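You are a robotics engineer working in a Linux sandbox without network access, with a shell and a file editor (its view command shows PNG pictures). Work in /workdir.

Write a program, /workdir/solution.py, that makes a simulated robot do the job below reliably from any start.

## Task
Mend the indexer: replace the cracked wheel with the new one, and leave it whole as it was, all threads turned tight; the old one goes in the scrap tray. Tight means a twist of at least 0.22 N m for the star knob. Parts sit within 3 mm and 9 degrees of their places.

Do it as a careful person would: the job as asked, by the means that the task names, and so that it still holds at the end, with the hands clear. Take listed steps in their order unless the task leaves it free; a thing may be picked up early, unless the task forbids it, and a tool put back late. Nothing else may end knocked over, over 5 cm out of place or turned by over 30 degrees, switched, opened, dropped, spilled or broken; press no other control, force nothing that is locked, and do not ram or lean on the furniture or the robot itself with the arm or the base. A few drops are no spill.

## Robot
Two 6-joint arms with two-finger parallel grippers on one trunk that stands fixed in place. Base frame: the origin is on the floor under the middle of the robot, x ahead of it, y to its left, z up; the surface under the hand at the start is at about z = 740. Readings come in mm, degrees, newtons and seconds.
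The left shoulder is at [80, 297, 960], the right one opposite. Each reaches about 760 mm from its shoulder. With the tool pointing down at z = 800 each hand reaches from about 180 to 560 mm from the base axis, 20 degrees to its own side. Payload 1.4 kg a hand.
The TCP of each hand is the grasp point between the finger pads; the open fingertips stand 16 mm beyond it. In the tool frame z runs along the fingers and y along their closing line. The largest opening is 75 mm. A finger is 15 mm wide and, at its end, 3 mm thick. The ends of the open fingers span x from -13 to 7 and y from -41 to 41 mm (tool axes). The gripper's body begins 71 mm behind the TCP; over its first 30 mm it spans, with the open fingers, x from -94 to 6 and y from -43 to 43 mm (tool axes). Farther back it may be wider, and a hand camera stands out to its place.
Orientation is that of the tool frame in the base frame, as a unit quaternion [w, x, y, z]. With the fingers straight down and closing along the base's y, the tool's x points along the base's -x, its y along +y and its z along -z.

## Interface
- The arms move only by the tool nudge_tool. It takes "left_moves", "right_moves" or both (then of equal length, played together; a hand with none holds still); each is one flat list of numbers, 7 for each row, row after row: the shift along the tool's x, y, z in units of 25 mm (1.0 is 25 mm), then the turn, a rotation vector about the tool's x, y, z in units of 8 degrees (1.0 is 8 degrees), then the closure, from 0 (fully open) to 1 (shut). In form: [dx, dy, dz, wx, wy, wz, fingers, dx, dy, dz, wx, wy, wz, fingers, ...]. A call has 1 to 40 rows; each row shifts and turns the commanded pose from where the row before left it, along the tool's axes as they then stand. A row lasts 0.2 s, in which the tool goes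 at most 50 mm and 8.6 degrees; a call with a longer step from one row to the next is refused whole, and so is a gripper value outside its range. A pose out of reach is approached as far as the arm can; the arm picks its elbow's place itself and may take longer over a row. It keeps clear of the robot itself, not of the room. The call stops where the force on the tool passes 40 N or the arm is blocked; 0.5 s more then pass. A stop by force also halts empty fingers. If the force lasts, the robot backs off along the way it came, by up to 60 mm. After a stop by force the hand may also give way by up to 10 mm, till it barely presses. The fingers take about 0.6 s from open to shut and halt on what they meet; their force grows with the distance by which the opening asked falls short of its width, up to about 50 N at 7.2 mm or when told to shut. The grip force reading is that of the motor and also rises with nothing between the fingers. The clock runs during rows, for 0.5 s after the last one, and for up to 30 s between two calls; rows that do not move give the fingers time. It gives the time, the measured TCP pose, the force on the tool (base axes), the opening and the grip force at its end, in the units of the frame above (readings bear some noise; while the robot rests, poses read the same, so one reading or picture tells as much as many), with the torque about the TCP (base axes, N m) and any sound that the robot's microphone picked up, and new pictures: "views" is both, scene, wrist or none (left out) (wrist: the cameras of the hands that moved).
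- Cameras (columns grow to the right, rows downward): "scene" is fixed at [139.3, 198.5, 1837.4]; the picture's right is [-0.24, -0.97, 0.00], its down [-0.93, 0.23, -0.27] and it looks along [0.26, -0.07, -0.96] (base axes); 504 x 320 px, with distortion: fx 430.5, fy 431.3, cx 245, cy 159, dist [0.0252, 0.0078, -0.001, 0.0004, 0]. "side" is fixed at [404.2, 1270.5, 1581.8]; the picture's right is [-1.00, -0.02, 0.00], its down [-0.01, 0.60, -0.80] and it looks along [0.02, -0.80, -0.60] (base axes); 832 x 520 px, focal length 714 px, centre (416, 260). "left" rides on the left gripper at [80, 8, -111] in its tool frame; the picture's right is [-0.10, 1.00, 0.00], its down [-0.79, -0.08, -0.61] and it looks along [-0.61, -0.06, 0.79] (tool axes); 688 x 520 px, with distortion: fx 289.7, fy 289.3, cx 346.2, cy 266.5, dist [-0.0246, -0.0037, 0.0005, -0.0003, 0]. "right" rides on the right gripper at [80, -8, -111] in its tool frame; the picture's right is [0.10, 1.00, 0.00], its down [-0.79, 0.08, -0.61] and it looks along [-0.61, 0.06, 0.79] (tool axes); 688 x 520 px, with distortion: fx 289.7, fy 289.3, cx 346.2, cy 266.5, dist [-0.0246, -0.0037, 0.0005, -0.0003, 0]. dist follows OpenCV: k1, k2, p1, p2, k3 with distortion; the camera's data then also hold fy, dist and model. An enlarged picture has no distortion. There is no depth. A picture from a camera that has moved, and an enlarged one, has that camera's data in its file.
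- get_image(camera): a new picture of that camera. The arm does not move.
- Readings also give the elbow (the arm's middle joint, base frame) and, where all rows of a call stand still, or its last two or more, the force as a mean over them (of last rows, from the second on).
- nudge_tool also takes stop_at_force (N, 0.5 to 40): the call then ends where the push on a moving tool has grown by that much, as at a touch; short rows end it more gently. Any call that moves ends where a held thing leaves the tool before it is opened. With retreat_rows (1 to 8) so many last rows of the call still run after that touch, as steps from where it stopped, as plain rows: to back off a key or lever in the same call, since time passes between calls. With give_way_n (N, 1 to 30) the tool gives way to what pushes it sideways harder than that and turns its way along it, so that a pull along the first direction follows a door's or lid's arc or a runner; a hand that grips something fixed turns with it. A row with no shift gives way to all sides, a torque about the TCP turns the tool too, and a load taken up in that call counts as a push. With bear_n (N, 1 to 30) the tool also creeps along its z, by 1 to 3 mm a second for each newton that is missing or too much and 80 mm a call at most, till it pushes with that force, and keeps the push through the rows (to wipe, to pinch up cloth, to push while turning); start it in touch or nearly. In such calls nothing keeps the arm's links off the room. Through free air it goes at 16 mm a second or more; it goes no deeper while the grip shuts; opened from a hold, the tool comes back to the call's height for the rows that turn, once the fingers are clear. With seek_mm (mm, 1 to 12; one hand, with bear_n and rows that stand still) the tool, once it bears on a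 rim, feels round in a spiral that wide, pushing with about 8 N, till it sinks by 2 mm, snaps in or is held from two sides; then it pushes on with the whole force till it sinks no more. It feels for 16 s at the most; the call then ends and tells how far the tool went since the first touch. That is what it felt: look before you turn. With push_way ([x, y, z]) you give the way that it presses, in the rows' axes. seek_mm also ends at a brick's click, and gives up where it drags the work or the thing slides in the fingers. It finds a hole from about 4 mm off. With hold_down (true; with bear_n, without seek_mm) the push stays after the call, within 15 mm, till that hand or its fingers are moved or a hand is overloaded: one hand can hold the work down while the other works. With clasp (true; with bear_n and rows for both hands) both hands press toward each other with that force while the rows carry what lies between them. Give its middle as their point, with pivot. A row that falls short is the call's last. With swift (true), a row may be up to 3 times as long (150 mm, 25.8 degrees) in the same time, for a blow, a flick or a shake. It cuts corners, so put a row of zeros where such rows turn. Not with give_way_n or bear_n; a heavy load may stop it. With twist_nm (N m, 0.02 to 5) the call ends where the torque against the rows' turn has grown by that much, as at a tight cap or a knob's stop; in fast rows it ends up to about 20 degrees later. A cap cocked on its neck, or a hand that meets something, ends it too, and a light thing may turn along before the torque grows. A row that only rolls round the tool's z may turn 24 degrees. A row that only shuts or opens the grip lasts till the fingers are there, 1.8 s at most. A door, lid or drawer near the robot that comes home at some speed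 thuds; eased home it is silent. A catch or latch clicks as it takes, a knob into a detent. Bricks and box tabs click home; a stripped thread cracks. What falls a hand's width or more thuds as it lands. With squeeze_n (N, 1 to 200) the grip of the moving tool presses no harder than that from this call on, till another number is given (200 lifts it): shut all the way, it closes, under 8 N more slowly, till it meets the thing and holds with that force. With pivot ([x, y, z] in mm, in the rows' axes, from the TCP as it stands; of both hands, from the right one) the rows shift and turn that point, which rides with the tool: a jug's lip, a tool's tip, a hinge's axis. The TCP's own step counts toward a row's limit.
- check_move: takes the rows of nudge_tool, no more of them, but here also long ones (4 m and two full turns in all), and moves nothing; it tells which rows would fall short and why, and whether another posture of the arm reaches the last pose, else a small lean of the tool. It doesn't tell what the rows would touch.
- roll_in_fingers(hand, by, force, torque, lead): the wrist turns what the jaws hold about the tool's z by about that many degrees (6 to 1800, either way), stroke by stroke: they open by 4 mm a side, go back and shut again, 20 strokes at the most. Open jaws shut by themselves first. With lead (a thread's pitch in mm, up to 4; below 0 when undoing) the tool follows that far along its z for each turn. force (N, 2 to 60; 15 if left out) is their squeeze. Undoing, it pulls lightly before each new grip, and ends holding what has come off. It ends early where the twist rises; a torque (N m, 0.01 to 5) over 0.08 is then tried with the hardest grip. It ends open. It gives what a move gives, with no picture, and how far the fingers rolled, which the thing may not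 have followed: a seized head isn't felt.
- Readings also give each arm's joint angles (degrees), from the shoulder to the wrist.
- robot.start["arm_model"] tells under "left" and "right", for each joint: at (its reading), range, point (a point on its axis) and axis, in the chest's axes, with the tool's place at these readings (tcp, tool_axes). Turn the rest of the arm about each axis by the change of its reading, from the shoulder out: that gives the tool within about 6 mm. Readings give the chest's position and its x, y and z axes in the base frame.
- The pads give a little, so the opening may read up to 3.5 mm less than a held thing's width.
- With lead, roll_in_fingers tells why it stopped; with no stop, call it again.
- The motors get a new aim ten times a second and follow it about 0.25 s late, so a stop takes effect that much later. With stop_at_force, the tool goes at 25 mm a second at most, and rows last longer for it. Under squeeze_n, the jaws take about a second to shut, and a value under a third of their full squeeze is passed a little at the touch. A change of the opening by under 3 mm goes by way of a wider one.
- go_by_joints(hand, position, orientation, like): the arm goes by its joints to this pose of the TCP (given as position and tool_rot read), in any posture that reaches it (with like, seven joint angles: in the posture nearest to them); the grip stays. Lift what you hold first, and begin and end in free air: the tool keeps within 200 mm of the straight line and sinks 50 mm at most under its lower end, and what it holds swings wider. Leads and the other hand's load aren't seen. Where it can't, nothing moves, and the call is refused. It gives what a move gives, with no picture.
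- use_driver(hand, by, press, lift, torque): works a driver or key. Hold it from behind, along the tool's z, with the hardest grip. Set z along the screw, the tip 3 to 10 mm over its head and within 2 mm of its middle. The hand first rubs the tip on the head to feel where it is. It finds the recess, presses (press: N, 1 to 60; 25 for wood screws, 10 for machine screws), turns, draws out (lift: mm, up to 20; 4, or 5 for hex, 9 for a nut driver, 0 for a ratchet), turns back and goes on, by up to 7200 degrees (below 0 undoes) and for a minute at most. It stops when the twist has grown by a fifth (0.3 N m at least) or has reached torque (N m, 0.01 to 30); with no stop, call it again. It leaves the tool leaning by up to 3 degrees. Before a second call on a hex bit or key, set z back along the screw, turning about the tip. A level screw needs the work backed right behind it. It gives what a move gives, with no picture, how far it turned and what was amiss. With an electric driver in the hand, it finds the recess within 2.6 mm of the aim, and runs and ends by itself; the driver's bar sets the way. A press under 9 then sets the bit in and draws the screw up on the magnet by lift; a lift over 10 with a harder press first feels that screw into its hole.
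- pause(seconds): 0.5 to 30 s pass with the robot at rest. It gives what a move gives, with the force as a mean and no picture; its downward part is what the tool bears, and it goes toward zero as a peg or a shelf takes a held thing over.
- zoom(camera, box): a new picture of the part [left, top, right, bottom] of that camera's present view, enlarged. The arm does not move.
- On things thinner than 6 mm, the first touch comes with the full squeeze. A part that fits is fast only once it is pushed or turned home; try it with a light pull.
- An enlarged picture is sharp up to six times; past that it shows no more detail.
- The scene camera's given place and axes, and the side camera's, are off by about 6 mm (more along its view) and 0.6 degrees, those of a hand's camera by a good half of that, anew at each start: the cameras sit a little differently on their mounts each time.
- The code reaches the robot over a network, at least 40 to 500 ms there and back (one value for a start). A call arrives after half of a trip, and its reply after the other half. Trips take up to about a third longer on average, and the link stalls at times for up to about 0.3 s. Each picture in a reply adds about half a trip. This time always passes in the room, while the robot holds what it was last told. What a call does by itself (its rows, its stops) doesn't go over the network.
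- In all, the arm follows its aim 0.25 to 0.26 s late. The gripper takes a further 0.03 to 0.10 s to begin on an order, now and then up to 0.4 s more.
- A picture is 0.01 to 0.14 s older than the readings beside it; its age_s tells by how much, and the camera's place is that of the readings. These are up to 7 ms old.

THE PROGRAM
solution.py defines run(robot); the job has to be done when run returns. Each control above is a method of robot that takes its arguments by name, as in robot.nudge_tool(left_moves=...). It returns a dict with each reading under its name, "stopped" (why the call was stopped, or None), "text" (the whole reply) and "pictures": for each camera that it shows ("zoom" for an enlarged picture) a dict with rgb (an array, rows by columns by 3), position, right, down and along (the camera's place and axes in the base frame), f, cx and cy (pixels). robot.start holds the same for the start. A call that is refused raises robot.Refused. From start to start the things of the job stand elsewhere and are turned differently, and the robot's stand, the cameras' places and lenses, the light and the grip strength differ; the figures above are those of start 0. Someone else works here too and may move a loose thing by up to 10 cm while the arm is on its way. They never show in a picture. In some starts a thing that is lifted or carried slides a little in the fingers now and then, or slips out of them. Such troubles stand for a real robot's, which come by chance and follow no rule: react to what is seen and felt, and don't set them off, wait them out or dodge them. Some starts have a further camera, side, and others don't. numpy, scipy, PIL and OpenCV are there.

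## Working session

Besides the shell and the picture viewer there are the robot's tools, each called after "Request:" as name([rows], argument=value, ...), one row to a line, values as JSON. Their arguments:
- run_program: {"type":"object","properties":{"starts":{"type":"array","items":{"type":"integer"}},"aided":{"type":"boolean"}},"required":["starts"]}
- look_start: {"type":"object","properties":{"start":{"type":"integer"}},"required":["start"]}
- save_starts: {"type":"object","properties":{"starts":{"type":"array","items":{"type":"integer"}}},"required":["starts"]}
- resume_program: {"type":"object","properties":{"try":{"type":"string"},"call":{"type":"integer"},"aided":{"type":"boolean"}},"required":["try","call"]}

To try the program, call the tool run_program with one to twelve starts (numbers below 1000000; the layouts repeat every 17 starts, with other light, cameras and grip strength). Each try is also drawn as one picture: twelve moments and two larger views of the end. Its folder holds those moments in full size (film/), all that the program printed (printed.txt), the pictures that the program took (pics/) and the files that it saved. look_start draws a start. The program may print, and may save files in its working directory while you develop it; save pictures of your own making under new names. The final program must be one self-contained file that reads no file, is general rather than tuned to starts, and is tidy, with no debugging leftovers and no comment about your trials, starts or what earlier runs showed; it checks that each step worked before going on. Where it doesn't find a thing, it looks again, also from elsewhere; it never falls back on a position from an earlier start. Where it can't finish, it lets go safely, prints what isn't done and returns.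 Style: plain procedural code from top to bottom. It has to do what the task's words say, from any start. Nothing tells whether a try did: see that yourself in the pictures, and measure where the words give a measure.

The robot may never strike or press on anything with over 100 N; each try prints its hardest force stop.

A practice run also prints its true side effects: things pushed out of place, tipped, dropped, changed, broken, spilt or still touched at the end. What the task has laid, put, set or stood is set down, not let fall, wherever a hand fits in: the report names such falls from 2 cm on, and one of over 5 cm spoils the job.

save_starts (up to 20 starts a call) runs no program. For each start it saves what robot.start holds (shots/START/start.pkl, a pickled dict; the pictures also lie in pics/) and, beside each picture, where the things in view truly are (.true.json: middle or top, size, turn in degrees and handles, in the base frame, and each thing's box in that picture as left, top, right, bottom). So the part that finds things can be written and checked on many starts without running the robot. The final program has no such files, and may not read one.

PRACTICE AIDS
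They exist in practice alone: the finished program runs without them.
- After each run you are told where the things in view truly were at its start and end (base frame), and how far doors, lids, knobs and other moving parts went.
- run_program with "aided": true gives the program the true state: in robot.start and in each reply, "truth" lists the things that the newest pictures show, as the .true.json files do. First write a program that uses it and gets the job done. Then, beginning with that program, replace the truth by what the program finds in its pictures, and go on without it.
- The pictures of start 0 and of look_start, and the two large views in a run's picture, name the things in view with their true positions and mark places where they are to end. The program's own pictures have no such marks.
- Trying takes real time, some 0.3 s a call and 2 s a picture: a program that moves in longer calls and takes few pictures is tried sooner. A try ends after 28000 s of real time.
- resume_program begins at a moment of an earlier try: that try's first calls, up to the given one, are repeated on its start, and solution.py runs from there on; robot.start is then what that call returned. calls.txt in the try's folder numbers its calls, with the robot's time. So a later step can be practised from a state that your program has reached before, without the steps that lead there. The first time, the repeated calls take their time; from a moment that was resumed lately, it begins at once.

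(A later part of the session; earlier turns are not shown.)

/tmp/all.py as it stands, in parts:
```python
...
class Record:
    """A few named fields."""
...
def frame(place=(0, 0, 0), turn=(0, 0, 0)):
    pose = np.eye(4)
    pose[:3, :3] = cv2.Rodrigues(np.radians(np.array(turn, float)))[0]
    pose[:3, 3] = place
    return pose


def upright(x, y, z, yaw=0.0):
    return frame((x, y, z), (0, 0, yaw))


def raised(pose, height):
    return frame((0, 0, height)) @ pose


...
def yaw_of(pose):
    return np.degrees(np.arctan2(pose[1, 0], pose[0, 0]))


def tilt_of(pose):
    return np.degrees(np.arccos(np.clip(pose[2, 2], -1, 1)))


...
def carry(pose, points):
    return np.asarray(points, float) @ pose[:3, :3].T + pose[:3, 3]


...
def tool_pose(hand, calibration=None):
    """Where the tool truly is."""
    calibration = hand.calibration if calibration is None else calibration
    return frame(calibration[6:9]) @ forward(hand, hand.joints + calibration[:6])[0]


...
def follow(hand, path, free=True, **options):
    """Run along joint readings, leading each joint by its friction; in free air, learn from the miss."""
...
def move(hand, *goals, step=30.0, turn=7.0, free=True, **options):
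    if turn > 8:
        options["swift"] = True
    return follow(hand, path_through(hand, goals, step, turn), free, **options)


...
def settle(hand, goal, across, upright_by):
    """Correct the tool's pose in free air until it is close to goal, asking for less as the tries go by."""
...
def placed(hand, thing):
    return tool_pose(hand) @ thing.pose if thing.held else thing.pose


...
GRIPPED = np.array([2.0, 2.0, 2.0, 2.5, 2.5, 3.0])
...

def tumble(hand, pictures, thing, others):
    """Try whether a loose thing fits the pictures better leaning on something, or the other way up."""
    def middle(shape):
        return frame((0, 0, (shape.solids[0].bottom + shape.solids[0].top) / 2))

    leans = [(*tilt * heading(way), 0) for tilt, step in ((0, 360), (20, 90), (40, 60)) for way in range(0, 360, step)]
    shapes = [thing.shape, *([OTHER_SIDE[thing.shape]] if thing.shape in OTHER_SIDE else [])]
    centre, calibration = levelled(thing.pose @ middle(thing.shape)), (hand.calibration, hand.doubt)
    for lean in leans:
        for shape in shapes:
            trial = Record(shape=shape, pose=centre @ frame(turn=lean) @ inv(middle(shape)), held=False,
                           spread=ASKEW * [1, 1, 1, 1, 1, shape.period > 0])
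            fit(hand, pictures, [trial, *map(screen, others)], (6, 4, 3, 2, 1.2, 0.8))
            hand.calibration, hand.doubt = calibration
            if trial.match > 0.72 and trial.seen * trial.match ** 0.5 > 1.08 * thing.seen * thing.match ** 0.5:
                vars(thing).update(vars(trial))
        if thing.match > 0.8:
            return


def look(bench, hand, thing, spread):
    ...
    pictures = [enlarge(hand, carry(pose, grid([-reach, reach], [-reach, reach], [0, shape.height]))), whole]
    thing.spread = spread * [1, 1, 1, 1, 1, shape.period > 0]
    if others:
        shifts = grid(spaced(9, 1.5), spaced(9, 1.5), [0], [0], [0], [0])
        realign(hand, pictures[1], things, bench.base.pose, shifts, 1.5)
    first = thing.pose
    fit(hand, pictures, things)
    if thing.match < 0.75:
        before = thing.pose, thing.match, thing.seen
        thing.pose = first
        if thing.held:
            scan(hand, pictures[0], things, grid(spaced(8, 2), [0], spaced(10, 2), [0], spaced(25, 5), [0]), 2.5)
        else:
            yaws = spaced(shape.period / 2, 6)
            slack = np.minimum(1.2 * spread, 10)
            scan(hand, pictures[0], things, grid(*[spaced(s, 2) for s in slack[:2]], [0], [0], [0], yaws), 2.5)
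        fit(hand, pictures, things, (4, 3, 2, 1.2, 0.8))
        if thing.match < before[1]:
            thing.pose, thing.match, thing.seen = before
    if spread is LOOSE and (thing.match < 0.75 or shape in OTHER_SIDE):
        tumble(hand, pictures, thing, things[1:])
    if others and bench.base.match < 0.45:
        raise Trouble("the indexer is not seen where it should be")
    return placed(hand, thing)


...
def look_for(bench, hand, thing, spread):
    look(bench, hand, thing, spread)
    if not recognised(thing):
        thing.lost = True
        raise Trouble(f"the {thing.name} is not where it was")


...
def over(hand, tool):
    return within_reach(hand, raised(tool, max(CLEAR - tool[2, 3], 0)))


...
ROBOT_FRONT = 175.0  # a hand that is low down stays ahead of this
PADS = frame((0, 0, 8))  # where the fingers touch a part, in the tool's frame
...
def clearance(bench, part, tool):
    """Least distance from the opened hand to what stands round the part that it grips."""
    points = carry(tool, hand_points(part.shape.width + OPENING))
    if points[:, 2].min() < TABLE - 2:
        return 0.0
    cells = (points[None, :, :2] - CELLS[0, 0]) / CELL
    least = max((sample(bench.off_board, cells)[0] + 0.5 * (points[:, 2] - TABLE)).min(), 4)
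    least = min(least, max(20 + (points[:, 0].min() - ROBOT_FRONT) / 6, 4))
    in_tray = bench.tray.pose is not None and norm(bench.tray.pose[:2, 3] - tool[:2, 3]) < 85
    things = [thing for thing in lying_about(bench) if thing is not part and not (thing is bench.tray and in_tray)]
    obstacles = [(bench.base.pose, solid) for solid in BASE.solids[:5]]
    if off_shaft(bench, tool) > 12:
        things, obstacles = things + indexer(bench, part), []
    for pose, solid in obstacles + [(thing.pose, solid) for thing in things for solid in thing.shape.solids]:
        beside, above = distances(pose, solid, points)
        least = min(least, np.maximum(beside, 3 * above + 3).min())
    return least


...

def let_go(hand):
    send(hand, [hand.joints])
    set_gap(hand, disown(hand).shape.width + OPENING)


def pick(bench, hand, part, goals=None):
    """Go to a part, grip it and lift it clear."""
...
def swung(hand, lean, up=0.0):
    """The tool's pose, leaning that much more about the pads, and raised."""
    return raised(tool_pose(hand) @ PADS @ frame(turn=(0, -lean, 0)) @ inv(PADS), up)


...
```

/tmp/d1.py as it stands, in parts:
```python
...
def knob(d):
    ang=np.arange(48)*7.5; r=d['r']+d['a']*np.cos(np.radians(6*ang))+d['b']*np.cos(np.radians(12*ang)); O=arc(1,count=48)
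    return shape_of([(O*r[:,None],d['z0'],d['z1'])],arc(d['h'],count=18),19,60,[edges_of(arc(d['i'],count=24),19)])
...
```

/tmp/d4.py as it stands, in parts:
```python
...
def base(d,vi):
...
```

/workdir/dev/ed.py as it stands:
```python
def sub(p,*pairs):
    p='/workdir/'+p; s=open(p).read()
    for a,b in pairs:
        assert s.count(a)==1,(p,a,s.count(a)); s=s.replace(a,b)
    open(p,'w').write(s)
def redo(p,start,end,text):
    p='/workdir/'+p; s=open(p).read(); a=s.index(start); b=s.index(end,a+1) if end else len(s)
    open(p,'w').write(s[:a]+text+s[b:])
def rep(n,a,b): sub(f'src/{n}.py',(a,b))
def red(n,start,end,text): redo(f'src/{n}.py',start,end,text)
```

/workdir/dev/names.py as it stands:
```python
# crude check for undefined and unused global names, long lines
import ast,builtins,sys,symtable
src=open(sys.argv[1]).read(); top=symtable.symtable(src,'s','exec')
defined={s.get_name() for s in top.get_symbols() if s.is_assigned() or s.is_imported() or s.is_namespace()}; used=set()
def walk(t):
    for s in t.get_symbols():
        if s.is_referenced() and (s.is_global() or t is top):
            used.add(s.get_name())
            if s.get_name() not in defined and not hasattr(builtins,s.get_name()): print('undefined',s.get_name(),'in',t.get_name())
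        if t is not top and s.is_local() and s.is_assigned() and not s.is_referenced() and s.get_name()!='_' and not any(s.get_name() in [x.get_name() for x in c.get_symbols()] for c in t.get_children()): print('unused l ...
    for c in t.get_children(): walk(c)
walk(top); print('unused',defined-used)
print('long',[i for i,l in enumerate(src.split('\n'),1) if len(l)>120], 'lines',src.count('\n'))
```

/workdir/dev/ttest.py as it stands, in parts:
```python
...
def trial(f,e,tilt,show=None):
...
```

```bash
cd /workdir && python3 - <<'E'
import sys; sys.path.insert(0,'dev')
from ed import *
rep('f_bench','''        before = thing.pose, thing.match, thing.seen
        thing.pose = first
''','''        before = Record(**vars(thing))
        thing.pose = first
''')
rep('f_bench','''        if thing.match < before[1]:
            thing.pose, thing.match, thing.seen = before
''','''        if not fits_better(thing, before):
            vars(thing).update(vars(before))
''')
rep('f_bench','''trial.match > 0.72 and trial.seen * trial.match ** 0.5 > 1.08 * thing.seen * thing.match ** 0.5:''','''trial.match > 0.72 and fits_better(trial, thing):''')
rep('f_bench','''def tumble(''','''def fits_better(one, other):
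    return one.seen * one.match ** 0.5 > 1.07 * other.seen * other.match ** 0.5


def tumble(''')
rep('h_job','''        let_go(hand)
        move(hand, raised(tool_pose(hand), 20), step=8)
''','''        let_go(hand)
        part.pose = upright(*raised(bench.base.pose, part.seat)[:3, 3], yaw_of(part.pose))
        move(hand, raised(tool_pose(hand), 20), step=8)
''')
rep('g_handle','''    let_go(hand)
    knob.lost = True
    standing = swung(hand, 74)
    move(hand, raised(standing, 4))
    settle(hand, standing, 1.5, 1.5)
''','''    on_edge = swung(hand, tilt_of(placed(hand, knob)) - 90) @ knob.pose
    let_go(hand)
    knob.pose, knob.lost = on_edge, True
    move(hand, swung(hand, 74, 4))
    look_for(bench, hand, knob, GRIPPED)
    settle(hand, frame(carry(knob.pose, (0, 0, 8)) - (tool_pose(hand) @ PADS)[:3, 3]) @ tool_pose(hand), 1.5, 1.5)
''')
rep('g_handle',"(points[:, 0].min() - ROBOT_FRONT) / 6, 4)","(points[:, 0].min() - ROBOT_FRONT) / 2, 4)")
E
cat src/[a-z]_*.py > /tmp/all.py; python3 dev/names.py /tmp/all.py | grep -v 'unused local'; for d in runs/031_*; do echo -n "$(grep -c 'move<settle' $d/log.txt) "; done; echo; grep -h 'pause T' runs/031_*/log.txt | head -3; python3 - <<'E'
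import numpy as np,glob
np.set_printoptions(precision=2,suppress=True,linewidth=200)
A=[]
for f in glob.glob('/workdir/runs/031_*/follow.txt'):
    for l in open(f):
        p=l.split()
        if p[1]=='l' and p[2]=='1': A.append([float(x) for x in p[3:]])
A=np.array(A); j0,a0,f0,tg,j1,a1=[A[:,1+6*k:7+6*k] for k in range(6)]
d=tg-j0; small=abs(d).max(1)<2
print(len(A),small.sum())
res=np.array([0.08,0.15,0.12,0.12,0.12,0.25])
for k in range(6):
    m=small&(abs(d[:,k])>res[k]); over=(j1-tg)[m,k]*np.sign(d[m,k]); rev=(np.sign(a0-j0)[m,k]!=np.sign(d[m,k]))
    z=small&~m
    print(k,'moving',m.sum(),'over mean/sd rev',over[rev].mean().round(2),over[rev].std().round(2),rev.sum(),'same',over[~rev].mean().round(2),over[~rev].std().round(2),'still sd',(j1-j0)[z,k].std().round(2),'large sd',(j1-tg)[~small,k].std().round(2))
E
```

```text
unused {'run'}
long [] lines 1705
66 62 76 101 91 100 71 70 64 71 64 62 
   pause T [-0.08, 0.48, 1.11]
   pause T [-0.02, 0.71, 1.33]
   pause T [0.16, 0.54, 0.38]
2499 654
0 moving 396 over mean/sd rev 0.08 0.11 151 same -0.04 0.11 still sd 0.09 large sd 0.17
1 moving 422 over mean/sd rev -0.08 0.22 103 same -0.03 0.22 still sd 0.1 large sd 0.39
2 moving 498 over mean/sd rev 0.05 0.48 191 same 0.03 0.31 still sd 0.12 large sd 0.5
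3 moving 518 over mean/sd rev -0.02 0.29 183 same 0.01 0.28 still sd 0.14 large sd 0.41
4 moving 234 over mean/sd rev -0.01 0.17 68 same -0.04 0.16 still sd 0.09 large sd 0.23
5 moving 197 over mean/sd rev 0.02 0.25 50 same -0.25 0.34 still sd 0.09 large sd 0.31
```

```bash
cd /workdir; wc -l src/*; cat dev/mk.sh; cat dev/flip.py; cat src/a_head.py
```

```text
   92 src/a_head.py
  107 src/b_shapes.py
  230 src/c_arm.py
  239 src/d_fit.py
   92 src/e_find.py
  310 src/f_bench.py
  332 src/g_handle.py
  303 src/h_job.py
 1705 total
#!/bin/bash
cd /workdir; cat src/[a-z]_*.py dev/hooks.py "$@" > solution.py; python3 -m py_compile solution.py
KNOB_UP=Record(**{**vars(KNOB),'leans':KNOB_BACK.leans})
_CONST.append('KNOB_UP'); _FL=[0]; _next3=next_step; _ro=roll_over; _lg=let_go
def report_knob(bench,tag):
    r=bench.left.robot.get_image(camera='scene'); T=truth(r).get('star knob')
    log('KNOB',tag,T and (T['centre'],T['tilt'])); print('KNOB',tag,T and T['tilt'])
    return T and T['tilt']
def roll_over(bench,hand):
    _ro(bench,hand); t=report_knob(bench,'after roll')
    if t and 60<t<120: raise _Enough()
def flip(bench):
    k=bench.knob; k.shape=KNOB_UP; _FL[0]+=1
    try:
        pick(bench,take_over(bench,bench.left),k); roll_over(bench,bench.left)
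    finally:
        if k.shape is KNOB_UP: k.shape=KNOB
def next_step(bench):
    step=_next3(bench); k=bench.knob
    if step.func is put_on and step.args[1] is k and not _FL[0]:
        log('===== FLIP'); return partial(flip,bench)
    return step
"""Mend the indexer: take the stack off the shaft, scrap the cracked wheel, build it up again.

Lengths are in mm and angles in degrees. A pose is a 4 x 4 matrix. A part's origin is the
middle of its underside. The arms read some degrees wrong, so every look through a hand's
camera fits edge models of the things in view and corrects that arm's calibration too.
"""
from functools import cache, partial

import cv2
import numpy as np
from numpy.linalg import inv, norm
from scipy.spatial.transform import Rotation

TABLE = 740.0


class Trouble(Exception):
    """A step did not work."""


class Record:
    """A few named fields."""

    def __init__(self, **fields):
        vars(self).update(fields)


# ---------------------------------------------------------------- poses

def frame(place=(0, 0, 0), turn=(0, 0, 0)):
    pose = np.eye(4)
    pose[:3, :3] = cv2.Rodrigues(np.radians(np.array(turn, float)))[0]
    pose[:3, 3] = place
    return pose


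def upright(x, y, z, yaw=0.0):
    return frame((x, y, z), (0, 0, yaw))


def raised(pose, height):
    return frame((0, 0, height)) @ pose


def turn_of(matrix):
    return Rotation.from_matrix(matrix[:3, :3]).as_rotvec(degrees=True)


def yaw_of(pose):
    return np.degrees(np.arctan2(pose[1, 0], pose[0, 0]))


def tilt_of(pose):
    return np.degrees(np.arccos(np.clip(pose[2, 2], -1, 1)))


def heading(yaw):
    return np.array([np.cos(np.radians(yaw)), np.sin(np.radians(yaw))])


def wrap(angle, period=360.0):
    return (angle + period / 2) % period - period / 2


def carry(pose, points):
    return np.asarray(points, float) @ pose[:3, :3].T + pose[:3, 3]


def difference(goal, pose):
    """Shift and turn from pose to goal, in base axes."""
    return np.r_[goal[:3, 3] - pose[:3, 3], turn_of(goal[:3, :3] @ pose[:3, :3].T)]


def displaced(pose, change):
    moved = frame(turn=change[3:]) @ pose
    moved[:3, 3] = pose[:3, 3] + change[:3]
    return moved


def pointing_down(place, yaw, lean=0.0):
    """Tool pose whose camera looks toward yaw, the fingers leaning that way by lean."""
    return frame(place, (0, 0, yaw)) @ frame(turn=(0, 180 - lean, 0))


def facing(tool):
    return np.degrees(np.arctan2(-tool[1, 0], -tool[0, 0]))


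def levelled(pose):
    return upright(*pose[:3, 3], yaw_of(pose))
```

```bash
cd /workdir; cat src/h_job.py
```

```text
# ---------------------------------------------------------------- the knob

PITCH = 1.25
THREAD = 8.0  # the knob rests on the start of the thread this far over its seat
TWIST = 0.4  # N m as the motors read it; their friction is the margin over the 0.22 asked for
PROOF = 8.0  # turned this far past a seated knob, the wrist presses harder than TWIST
UNDO, DO_UP = 1, -1


def knob_height(bench, hand):
    return placed(hand, bench.knob)[2, 3] - TABLE - bench.knob.seat


def on_stud(bench, hand):
    """Whether the knob is down on the stud, where its thread may have taken."""
    knob = placed(hand, bench.knob)
    return off_shaft(bench, knob) < 5 and tilt_of(knob) < 8 and -3 < knob_height(bench, hand) < THREAD + 2.5


def on_knob(bench, height, yaw, lean):
    """Tool pose that holds the knob at a height over its seat."""
    place = bench.base.pose[:3, 3] + [0, 0, bench.knob.seat + height + bench.knob.shape.grip + lean / 16]
    return pointing_down(place, yaw, lean)


def wrist_range(bench, hand, lean):
    """The widest run of directions that the tool can face on the knob."""
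    runs, run = [(0, 0)], []
    for yaw in bearing_of(hand, bench.base.pose[:2, 3]) + spaced(112, 8):
        run = [*run, yaw] if room_at(hand, on_knob(bench, THREAD + 8, yaw, lean)) > 2.5 else []
        runs += [(run[0], run[-1])] if run else []
    return max(runs, key=np.ptp)


def stroke_plan(bench, hand, way):
    """The lean of the tool, and the directions that it faces at the start and the end of a stroke."""
    lean = max(LEANS[:4], key=lambda lean: min(np.ptp(wrist_range(bench, hand, lean)), 240) - 6 * lean)
    return (lean, *wrist_range(bench, hand, lean)[::way])


def turns_to(bench, hand, yaw):
    """Steps of a turn about the shaft, from the way that the tool faces to yaw, through the wrist's middle."""
    bearing = bearing_of(hand, bench.base.pose[:2, 3])
    return np.linspace(0, wrap(yaw - bearing) - wrap(facing(tool_pose(hand)) - bearing), 13)[1:]


def grip_knob(bench, hand, yaw, lean):
    """Bring the open hand round to face yaw, grip the knob, and return its height over its seat."""
    knob = bench.knob
    if off_shaft(bench, tool_pose(hand)) > 10 or tool_pose(hand)[2, 3] > CLEAR - 15:
        go_over(hand, on_knob(bench, 0, yaw, lean))
        set_gap(hand, FULL_GAP)
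        look_for(bench, hand, knob, SEATED * [1, 1, 1, 1, 1, 4])
        settle(hand, on_knob(bench, knob_height(bench, hand) + 22, yaw, lean), 2.5, 4.0)
        move(hand, on_knob(bench, knob_height(bench, hand), yaw, lean), step=8)
    else:
        height, start = knob_height(bench, hand), facing(tool_pose(hand))
        move(hand, *[on_knob(bench, height, start + by, lean) for by in turns_to(bench, hand, yaw)], turn=20)
    knob.pose = upright(*bench.base.pose[:2, 3], knob.pose[2, 3], yaw_of(knob.pose))
    look_for(bench, hand, knob, SEATED * [1, 1, 1, 1, 1, 2])
    height = knob_height(bench, hand)
    settle(hand, on_knob(bench, height, yaw, lean), 2.0, 2.0)
    grasp(hand, knob, 60)
    return height


def turn_knob(bench, hand, yaw, push, rate, **options):
    """Turn the gripped knob along its thread, aiming push lower, until the tool faces yaw."""
    knob = placed(hand, bench.knob)
    goals = [upright(*bench.base.pose[:2, 3], knob[2, 3] - push + PITCH * by / 360, yaw_of(knob) + by)
             for by in turns_to(bench, hand, yaw)]
    return move(hand, *[goal @ inv(bench.knob.pose) for goal in goals], turn=rate, free=False, **options)


def unscrew(bench, hand):
    """Turn the knob, stroke by stroke, until a light pull takes it off."""
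    lean, start, end = stroke_plan(bench, hand, UNDO)
    for _ in range(30):
        height = grip_knob(bench, hand, start, lean)
        turn_knob(bench, hand, end, -0.5, 18)
        if height > THREAD - 2.2:
            before = tool_pose(hand)
            move(hand, raised(before, 8), step=5, free=False)
            if tool_pose(hand)[2, 3] - before[2, 3] > 3:
                return lift(bench, hand)
        let_go(hand)
    raise Trouble("the knob does not come off")


def start_thread(bench, hand):
    """Set the knob on the stud and give it a first turn, so that the thread takes."""
    thread_on(bench, hand, bench.knob.seat + THREAD)
    turn_knob(bench, hand, wrist_range(bench, hand, 180 - tilt_of(bench.knob.pose))[0], 3, 7, twist_nm=TWIST)
    let_go(hand)


def turn_down(bench, hand, end, height):
    """Give the gripped knob one stroke, and tell whether it came to a stop where it withstands the twist."""
    for _ in range(3):
        reply = turn_knob(bench, hand, end, 3 if height > THREAD - 1.5 else 1, 4 if height < 1 else 14, twist_nm=TWIST)
        if not reply["stopped"] or turns_to(bench, hand, end)[-1] > -PROOF:
            break
        turn_knob(bench, hand, facing(tool_pose(hand)) - PROOF, 1, 2)
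        if take_reading(hand, hand.robot.pause(seconds=0.6))[hand.name + "_ft_torque"][2] > TWIST:
            return True
    return False


def tighten(bench, hand):
    """Turn the knob down, stroke by stroke, and tell whether it got tight on its seat."""
    lean, start, end = stroke_plan(bench, hand, DO_UP)
    for stroke in range(30):
        height = grip_knob(bench, hand, start, lean)
        tight = turn_down(bench, hand, end, height)
        let_go(hand)
        if tight or stroke > 5 and height > THREAD - 1.2:
            return height < 1.6
    return False


# ---------------------------------------------------------------- the job

SETBACKS = 7  # troubles in a row before giving up
MOST_STEPS = 70


def other_hand(bench, hand):
    return bench.left if hand is bench.right else bench.right


def take_over(bench, hand):
    """Clear the way for a hand."""
    if bench.working is not hand:
        stand_by(other_hand(bench, hand))
        bench.working = hand
    if bench.base.pose is not None:
        wake(bench, hand)
    return hand


def get_ready(bench):
    bench.base.pose = None
    take_over(bench, bench.left)
    find_indexer(bench)
    survey(bench)


def search(bench, thing):
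    """Find a thing again, and strike it from the stack if it no longer sits there."""
    first = bench.right if thing is bench.tray else bench.working
    if not any(find(bench, take_over(bench, hand), thing) for hand in (first, other_hand(bench, first))):
        raise Trouble(f"the {thing.name} was not found")
    if thing in bench.stack and not (on_stud(bench, first) if thing is bench.knob else is_seated(bench, thing)):
        bench.stack.remove(thing)


def set_aside(bench, part, hand):
    take_over(bench, hand)
    if part is bench.knob and on_stud(bench, hand):
        unscrew(bench, hand)
    else:
        pick(bench, hand, part)
    park(bench, hand)


def hand_over(bench, part, taker):
    """Have the other hand lay a part where the taker reaches it."""
    giver = take_over(bench, other_hand(bench, taker))
    pick(bench, giver, part)
    reach = reach_to(taker, CELLS)
    park(bench, giver, np.where(reach < 520, 3 * np.maximum(reach, 420), np.inf))


def places_in_tray(bench, hand, in_tool, offsets=(0, -10, -20)):
    """Poses for the cracked wheel in the scrap tray, at offsets from its middle away from the hand's stand."""
    middle = bench.tray.pose[:2, 3]
    places = [(*middle + offset * heading(bearing_of(hand, middle)), TABLE + 4) for offset in offsets]
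    return [(cost + 4 * k, goal) for k, place in enumerate(places) for cost, goal in any_turn(hand, place, in_tool)]


def lay_in_tray(bench, hand):
    """Carry the cracked wheel to the scrap tray, look whether that has stayed in its place, and set it down."""
    wheel, tray, stayed = hand.load, bench.tray, False
    for _ in range(6):
        goal = best_placing(bench, hand, wheel, wheel.pose, places_in_tray(bench, hand, wheel.pose))[1]
        if goal is None:
            raise Trouble(f"the {hand.name} hand does not reach into the scrap tray")
        go_over(hand, goal @ inv(wheel.pose))
        if stayed:
            set_down(bench, hand, goal)
            rise(hand)
            break
        before = tray.pose
        stayed = find(bench, hand, tray) and norm(tray.pose[:2, 3] - before[:2, 3]) < 20
    if hand.load or not find(bench, hand, tray) or abs(carry(inv(tray.pose), wheel.pose[:3, 3])).max() > 42:
        raise Trouble("the cracked wheel does not lie in the scrap tray")
    bench.scrapped = True


def scrap(bench):
    """Take the cracked wheel to the scrap tray in one go if a hand reaches both with ease, else by way of the table."""
    wheel, hands = bench.cracked, (bench.left, bench.right)
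    goals = {hand: partial(places_in_tray, bench, hand, offsets=[12]) for hand in hands}
    costs = {hand: plan_grip(bench, hand, wheel, goals[hand])[0] for hand in hands}
    hand = min(hands, key=costs.get)
    shared = (reach_to(bench.left, CELLS) < 470) & (reach_to(bench.right, CELLS) < 470) & (CELLS[..., 0] > 270)
    if costs[hand] == np.inf or costs[hand] > 22 and wheel in bench.stack and room_for(bench, wheel)[shared].max() > 20:
        return hand_over(bench, wheel, min(hands, key=lambda hand: reach_to(hand, bench.tray.pose[:2, 3])))
    pick(bench, take_over(bench, hand), wheel, goals[hand])
    lay_in_tray(bench, hand)


def put_on(bench, part):
    hand = bench.left
    if not can_grip(bench, hand, part):
        return hand_over(bench, part, hand)
    pick(bench, take_over(bench, hand), part, partial(seatings, bench, hand, part))
    if part.shape is WHEEL_BACK:
        raise Trouble(f"the {part.name} is upside down")
    if part.shape is KNOB_BACK:
        return roll_over(bench, hand)
    if part is bench.knob:
        start_thread(bench, hand)
    else:
        thread_on(bench, hand, part.seat)
        let_go(hand)
        part.pose = upright(*raised(bench.base.pose, part.seat)[:3, 3], yaw_of(part.pose))
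        move(hand, raised(tool_pose(hand), 20), step=8)
        look_for(bench, hand, part, SEATED)
        if not is_seated(bench, part):
            raise Trouble(f"the {part.name} is not on its seat")
    bench.stack.append(part)


def fasten(bench):
    hand = take_over(bench, bench.left)
    bench.tight = tighten(bench, hand)
    if not bench.tight:
        unscrew(bench, hand)
        raise Trouble("the knob does not run down to its seat")


def next_step(bench):
    """What is to be done next, going by where things are."""
    if bench.off_board is None:
        return partial(get_ready, bench)
    for thing in (bench.cracked, *bench.kept, bench.new, bench.tray):
        if thing.lost or thing.pose is None:
            return partial(search, bench, thing)
    strays = [part for part in lying_about(bench) if part is not bench.tray and on_plate(bench, part.pose, 10)]
    for part in strays:
        for hand in (bench.left, bench.right):
            if can_grip(bench, hand, part):
                return partial(set_aside, bench, part, hand)
    if bench.stack and bench.stack[-1] is not bench.cracked and (strays or bench.cracked in bench.stack):
        return partial(set_aside, bench, bench.stack[-1], bench.left)
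    if not bench.scrapped:
        return partial(scrap, bench)
    if bench.knob not in bench.stack:
        return partial(put_on, bench, [bench.new, *bench.kept][len(bench.stack)])
    return partial(fasten, bench)


def recover(bench):
    """After trouble: free the fingers, take the hand up, and put down what it holds."""
    hand = bench.working or bench.left
    if hand.load is bench.knob and on_stud(bench, hand):
        let_go(hand)
    if not hand.load and hand.gap < 20:
        set_gap(hand, 50)
    if hand.load:
        pull_off(bench, hand)
    rise(hand)
    if hand.load:
        look(bench, hand, hand.load, GRIPPED)
        park(bench, hand)


def worked(robot, step):
    try:
        step()
        return True
    except (Trouble, robot.Refused) as trouble:
        print("Trouble:", trouble)
        return False


def report(bench):
    undone = [] if bench.scrapped else ["the cracked wheel is not in the scrap tray"]
    undone += [f"the {part.name} is not on the shaft" for part in (bench.new, *bench.kept) if part not in bench.stack]
    print("The indexer is mended." if bench.tight else "Not done: " + ", ".join(undone or ["the knob is not tight"]))


def run(robot):
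    bench, setbacks = make_bench(robot), 0
    for _ in range(MOST_STEPS):
        if bench.tight or setbacks == SETBACKS:
            break
        ready = not setbacks or worked(robot, partial(recover, bench))
        setbacks = 0 if ready and worked(robot, next_step(bench)) else setbacks + 1
    if any(worked(robot, partial(recover, bench)) for _ in range(3)):
        worked(robot, partial(stand_by, bench.working or bench.left))
    report(bench)
```

```bash
cd /workdir; cat src/g_handle.py
```

```text
# ---------------------------------------------------------------- planning grips

SQUEEZE = 35.0
ROBOT_FRONT = 175.0  # a hand that is low down stays ahead of this
PADS = frame((0, 0, 8))  # where the fingers touch a part, in the tool's frame
OPENING = 18.0  # the open fingers are this much wider than the part


@cache
def hand_points(gap):
    """Points on the outside of the fingers, the gripper's body and the camera, in the tool's frame."""
    points = [grid(np.linspace(-95, 10, 11), spaced(66, 11), [-58]),
              grid(np.linspace(20, 105, 9), spaced(27, 9), [-88])]
    for z in np.linspace(13, -50, 9):
        back, thick = np.interp(-z, [-13, 14, 62], [-4, -33, -85]), np.interp(-z, [-13, 14, 62], [3.5, 8.5, 29])
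        points.append(grid(np.linspace(back, 7, 7), np.outer([-1, 1], [gap / 2, gap / 2 + thick]).ravel(), [z]))
    return np.vstack(points)


def distances(pose, solid, points):
    """How far points are beside a solid's plan, and how far above its top."""
    own = carry(inv(pose), points)
    return sample(solid.beside, (own[None, :, :2] - solid.corner) * 4)[0], own[:, 2] - solid.top


def clearance(bench, part, tool):
    """Least distance from the opened hand to what stands round the part that it grips."""
    points = carry(tool, hand_points(part.shape.width + OPENING))
    if points[:, 2].min() < TABLE - 2:
        return 0.0
    cells = (points[None, :, :2] - CELLS[0, 0]) / CELL
    least = max((sample(bench.off_board, cells)[0] + 0.5 * (points[:, 2] - TABLE)).min(), 4)
    least = min(least, max(20 + (points[:, 0].min() - ROBOT_FRONT) / 2, 4))
    in_tray = bench.tray.pose is not None and norm(bench.tray.pose[:2, 3] - tool[:2, 3]) < 85
    things = [thing for thing in lying_about(bench) if thing is not part and not (thing is bench.tray and in_tray)]
    obstacles = [(bench.base.pose, solid) for solid in BASE.solids[:5]]
    if off_shaft(bench, tool) > 12:
        things, obstacles = things + indexer(bench, part), []
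    for pose, solid in obstacles + [(thing.pose, solid) for thing in things for solid in thing.shape.solids]:
        beside, above = distances(pose, solid, points)
        least = min(least, np.maximum(beside, 3 * above + 3).min())
    return least


def overhung(bench, part):
    """Whether something of the indexer is in the way of lifting a part that lies beside the shaft."""
    rim = carry(part.pose, part.shape.edges[:, :3])
    gaps = [distances(thing.pose, solid, rim)[0].min() for thing in indexer(bench, part) for solid in thing.shape.solids
            if thing.pose[2, 3] + solid.bottom > rim[:, 2].max() - 3]
    return off_shaft(bench, part.pose) > 12 and min(gaps, default=1) < 0.5


def strain(bench, hand, part, tool):
    """How awkward it is to hold a part with this tool pose; infinite if it cannot be done."""
    lift = CLEAR - tool[2, 3] if off_shaft(bench, tool) < 12 else 40
    room = room_at(hand, tool)
    if room > 2.5:
        room = min(room, room_at(hand, raised(tool, lift)) + 1)
    gap = clearance(bench, part, tool) if room > 2.5 else 0
    return np.inf if gap < 3 else max(10 - room, 0) ** 2 / 4 + 0.6 * max(20 - gap, 0)


def best_placing(bench, hand, part, in_tool, goals):
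    """Of several (cost, pose) for a held part, the best, with the strain added to its cost."""
    best = np.inf, None
    for cost, goal in sorted(goals, key=lambda option: option[0]):
        if cost < best[0]:
            cost += strain(bench, hand, part, goal @ inv(in_tool))
            best = (cost, goal) if cost < best[0] else best
    return best


def any_turn(hand, place, in_tool):
    """Upright poses at a place; those cost least for which the wrist stays near its middle."""
    goals = [upright(*place, yaw) for yaw in range(0, 360, 15)]
    rolls = [abs(wrap(facing(goal @ inv(in_tool)) - bearing_of(hand, place))) for goal in goals]
    return [(roll / 40, goal) for roll, goal in zip(rolls, goals) if roll < 112]


def seatings(bench, hand, part, in_tool):
    """The poses in which a part can sit on the shaft; its former one costs least."""
    seat = raised(bench.base.pose, part.seat)
    if part.shape.period != 90:
        return any_turn(hand, seat[:3, 3], in_tool)
    return [(5 * (k > 0 and part is not bench.new), seat @ upright(0, 0, 0, 90 * k)) for k in range(4)]


def grip_pose(part, yaw, lean, above=0.0):
    pose = part.pose if tilt_of(part.pose) > 4 else levelled(part.pose)
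    height = part.shape.grip - PADS[2, 3] + max(lean / 14, -lean / 5) + above
    return pose @ pointing_down((0, 0, height), yaw, lean) @ inv(PADS)


def plan_grip(bench, hand, part, goals=None):
    """The least cost of gripping a part and taking it on to one of goals(in_tool), and that grip's (yaw, lean)."""
    best = np.inf, None
    for lean in () if overhung(bench, part) else part.shape.leans:
        hopeless = set()
        for yaw in part.shape.yaws:
            tool = grip_pose(part, yaw, lean)
            extra = lean - part.shape.leans[0]
            cost = max(0.8 * extra, -2 * extra) + abs(wrap(facing(tool) - facing(tool_pose(hand)))) / 50
            cost += strain(bench, hand, part, tool) if cost < best[0] and yaw % 90 not in hopeless else np.inf
            if cost < best[0] and goals:
                in_tool = inv(tool) @ part.pose
                cost += best_placing(bench, hand, part, in_tool, goals(in_tool))[0]
                hopeless |= {yaw % 90} if cost == np.inf else set()
            if cost < best[0]:
                best = cost, (yaw, lean)
    return best


def can_grip(bench, hand, part):
    return plan_grip(bench, hand, part)[1] is not None


def room_for(bench, part):
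    """A map of how much bare table a part would have all round it."""
    bare = bench.bare.copy()
    for thing in [bench.base, *lying_about(bench)]:
        own = carry(inv(thing.pose), np.insert(CELLS, 2, TABLE, axis=-1))[..., :2]
        outline = thing.shape.solids[0].outline
        bare &= (abs(own) > abs(outline).max(0) + 4).any(-1) | (norm(own, axis=-1) > thing.shape.radius + 4)
    return cv2.distanceTransform(bare.astype(np.uint8), cv2.DIST_L2, 5) * CELL - part.shape.radius


def free_spot(bench, hand, part, in_tool, cost, also):
    """A pose on the bare table for a part that is held so, and also so, where the map of costs is low."""
    room = room_for(bench, part)
    cost = np.where(room > 16, cost + 3 * np.maximum(45 - room, 0), np.inf)
    cost += 6 * np.maximum(ROBOT_FRONT + 95 - CELLS[..., 0], 0)
    cost += 2 * np.maximum(abs(reach_to(hand, CELLS) - 340) - 90, 0)
    best = np.inf, None
    for _ in range(25):
        index = np.unravel_index(np.argmin(cost), cost.shape)
        if cost[index] >= best[0]:
            break
        goals = [(roll + sum(strain(bench, hand, part, goal @ inv(other)) for other in also), goal)
                 for roll, goal in any_turn(hand, (*CELLS[index], TABLE), in_tool)]
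        awkward, goal = best_placing(bench, hand, part, in_tool, goals)
        best = min(best, (cost[index] + 10 * awkward, goal), key=lambda option: option[0])
        cost[norm(CELLS - CELLS[index], axis=-1) < 22] = np.inf
    if best[1] is None:
        raise Trouble(f"there is no room on the table for the {part.name}")
    return best[1]


# ---------------------------------------------------------------- picking and placing

def grasp(hand, part, squeeze=SQUEEZE):
    if carry(inv(part.pose), tool_pose(hand)[:3, 3])[2] > part.shape.grip + 7:
        raise Trouble(f"the fingers do not come down beside the {part.name}")
    set_gap(hand, 0, squeeze_n=squeeze)
    if not -6 < hand.gap - part.shape.width < 2:
        set_gap(hand, part.shape.width + OPENING)
        raise Trouble(f"the fingers missed the {part.name}")
    hand.load, part.pose, part.held = part, inv(tool_pose(hand)) @ part.pose, True


def let_go(hand):
    send(hand, [hand.joints])
    set_gap(hand, disown(hand).shape.width + OPENING)


def pick(bench, hand, part, goals=None):
    """Go to a part, grip it and lift it clear."""
    for _ in range(4):
        grip = plan_grip(bench, hand, part, goals)[1] or plan_grip(bench, hand, part)[1]
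        if grip is None:
            raise Trouble(f"the {hand.name} hand cannot get at the {part.name}")
        planned = grip_pose(part, *grip)
        go_over(hand, planned)
        set_gap(hand, part.shape.width + OPENING)
        move(hand, raised(planned, min(40, max(CLEAR - planned[2, 3], 25))), step=20)
        look_for(bench, hand, part, SEATED if off_shaft(bench, part.pose) < 6 else LOOSE)
        miss = difference(grip_pose(part, *grip), planned)
        if norm(miss[:3]) < 15 and norm(miss[3:]) < 10:
            break
    else:
        raise Trouble(f"the {part.name} does not stay in one place")
    settle(hand, grip_pose(part, *grip, 20), 2.5, 4.0)
    move(hand, grip_pose(part, *grip, 5), step=6)
    look_for(bench, hand, part, SEATED)
    settle(hand, grip_pose(part, *grip), 1.2, 1.0)
    grasp(hand, part)
    lift(bench, hand)


def pull_off(bench, hand):
    """Take a load that is on the shaft up over the stud, with too light a pull to lift the indexer."""
    tool, part = tool_pose(hand), hand.load
    way = TABLE + STUD_TOP + 6 - placed(hand, part)[2, 3]
    if off_shaft(bench, tool) < 12 and way > 4:
        if move(hand, raised(tool, way), step=5, free=False, stop_at_force=13)["stopped"]:
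            let_go(hand)
            raise Trouble(f"the {part.name} does not come off the shaft")
    if part in bench.stack:
        bench.stack.remove(part)


def lift(bench, hand):
    pull_off(bench, hand)
    rise(hand)
    check_load(bench, hand)


def check_load(bench, hand):
    pose = look(bench, hand, hand.load, GRIPPED)
    if not recognised(hand.load):
        raise Trouble(f"the {hand.load.name} is not seen well in the hand")
    return pose


def set_down(bench, hand, goal):
    """Lower the load until it bears on what is under it, let go, and see where it stands."""
    part = hand.load
    move(hand, raised(goal, 20) @ inv(part.pose), step=20)
    look(bench, hand, part, GRIPPED)
    move(hand, raised(goal, 2) @ inv(part.pose), step=6, free=False)
    for depth in range(2, 22, 4):
        height = tool_pose(hand)[2, 3]
        move(hand, raised(goal, -depth) @ inv(part.pose), step=5, free=False)
        if height - tool_pose(hand)[2, 3] < 1.8:
            break
    if placed(hand, part)[2, 3] > goal[2, 3] + 8:
        raise Trouble(f"the {part.name} does not come down to its place")
    let_go(hand)
    part.pose = upright(*part.pose[:2, 3], goal[2, 3], yaw_of(part.pose))
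    move(hand, within_reach(hand, raised(tool_pose(hand), 35)), step=12)
    look_for(bench, hand, part, LOOSE)


def go_to_free_spot(bench, hand, in_tool, cost=None, also=()):
    """Carry the load over bare table: near the indexer, but leaving free what both hands reach."""
    part = hand.load
    if cost is None:
        cost = np.maximum(norm(CELLS - bench.base.pose[:2, 3], axis=-1), 170)
        cost += np.clip(600 - reach_to(bench.right, CELLS), 0, 40) * 4
    for _ in range(4):
        goal = free_spot(bench, hand, part, in_tool, cost, also)
        go_over(hand, goal @ inv(in_tool))
        chart(bench, hand, photograph(hand))
        if bench.bare[norm(CELLS - goal[:2, 3], axis=-1) < part.shape.radius + 10].mean() > 0.97:
            return goal
    raise Trouble(f"no bare place was found for the {part.name}")


def park(bench, hand, cost=None):
    set_down(bench, hand, go_to_free_spot(bench, hand, hand.load.pose, cost))


def swung(hand, lean, up=0.0):
    """The tool's pose, leaning that much more about the pads, and raised."""
    return raised(tool_pose(hand) @ PADS @ frame(turn=(0, -lean, 0)) @ inv(PADS), up)


def roll_over(bench, hand):
    """Right the knob from its back by two swings of the wrist; between them it stands on its edge."""
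    knob = hand.load
    tool, again = (pointing_down((0, 0, 16), 0, lean) @ inv(PADS) for lean in (-34, 40))
    spot = go_to_free_spot(bench, hand, inv(tool), also=[inv(again)])
    move(hand, spot @ frame((-25, 0, 35)) @ tool, step=15)
    set_gap(hand, 0, squeeze_n=4)
    move(hand, spot @ frame((-25, 0, 1)) @ tool, spot @ tool, step=7, free=False)
    on_edge = swung(hand, tilt_of(placed(hand, knob)) - 90) @ knob.pose
    let_go(hand)
    knob.pose, knob.lost = on_edge, True
    move(hand, swung(hand, 74, 4))
    look_for(bench, hand, knob, GRIPPED)
    settle(hand, frame(carry(knob.pose, (0, 0, 8)) - (tool_pose(hand) @ PADS)[:3, 3]) @ tool_pose(hand), 1.5, 1.5)
    grasp(hand, knob)
    move(hand, swung(hand, 0, 15), swung(hand, -72, 15), step=8)
    set_gap(hand, 0, squeeze_n=4)
    move(hand, swung(hand, 0, -23), step=5, free=False)
    let_go(hand)
    knob.shape, knob.pose = KNOB, spot
    move(hand, within_reach(hand, raised(tool_pose(hand), 35)), step=12)


def line_up(bench, hand, goal):
    """Bring the load to goal in free air, by eye."""
    for slack in (0.9, 1.2, 1.5, 2.0, 3.0):
        miss = difference(goal, check_load(bench, hand))
        if norm(miss[:2]) < slack and abs(miss[2]) < 3 and norm(miss[3:]) < 0.3 + slack:
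            return
        settle(hand, goal @ inv(hand.load.pose), slack, 2.0)
    raise Trouble(f"the {hand.load.name} could not be lined up with the shaft")


def feel_round(hand, middle, radius, turn):
    """Spiral the load out and in again about a pose, rocking it a little."""
    changes = [np.sin(np.radians(way / 6)) * np.array([*heading(way) * radius, 0, *heading(1.7 * way) * turn / 3,
                                                       heading(0.6 * way)[1] * turn]) for way in range(0, 1081, 30)]
    move(hand, *[displaced(middle, change) @ inv(hand.load.pose) for change in changes], step=1.8, turn=2, free=False)


def slide_down(bench, hand, goal, slack):
    """Push the load down the shaft to goal, feeling for the way if it sticks."""
    part = hand.load
    for attempt in range(4):
        if attempt:
            stuck = raised(goal, placed(hand, part)[2, 3] - goal[2, 3] - 3.3)
            feel_round(hand, stuck, 3 + attempt / 2, 1 + 2.5 * attempt * (part.shape.period == 90))
        move(hand, raised(goal, -3 - 3 * attempt) @ inv(part.pose), step=5, free=False, stop_at_force=16)
        if check_load(bench, hand)[2, 3] - goal[2, 3] < slack:
            return
    raise Trouble(f"the {part.name} sticks on the shaft")


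def thread_on(bench, hand, rest):
    """Take the load over the stud and down the shaft until its underside is at the height rest."""
    part = hand.load
    goal = best_placing(bench, hand, part, part.pose, seatings(bench, hand, part, part.pose))[1]
    if goal is None:
        raise Trouble(f"the {part.name} is held so that it cannot be put on")
    foot = raised(goal, -part.seat)
    go_over(hand, raised(foot, STUD_TOP + 16) @ inv(part.pose))
    line_up(bench, hand, raised(foot, STUD_TOP + 5))
    slide_down(bench, hand, raised(foot, max(rest, 127)), 2.5)
    if rest < 101:
        slide_down(bench, hand, raised(foot, 102), 2.5)
    if rest < 120:
        slide_down(bench, hand, raised(foot, rest), 1.3)


def is_seated(bench, part):
    miss = difference(raised(bench.base.pose, part.seat), part.pose)
    turned = abs(wrap(yaw_of(part.pose) - yaw_of(bench.base.pose), 90)) if part.shape.period == 90 else 0
    in_place = norm(miss[:2]) < 2.5 and abs(miss[2]) < 2.5 and tilt_of(part.pose) < 4 and turned < 6
    return recognised(part) and in_place and part.shape is not WHEEL_BACK
```

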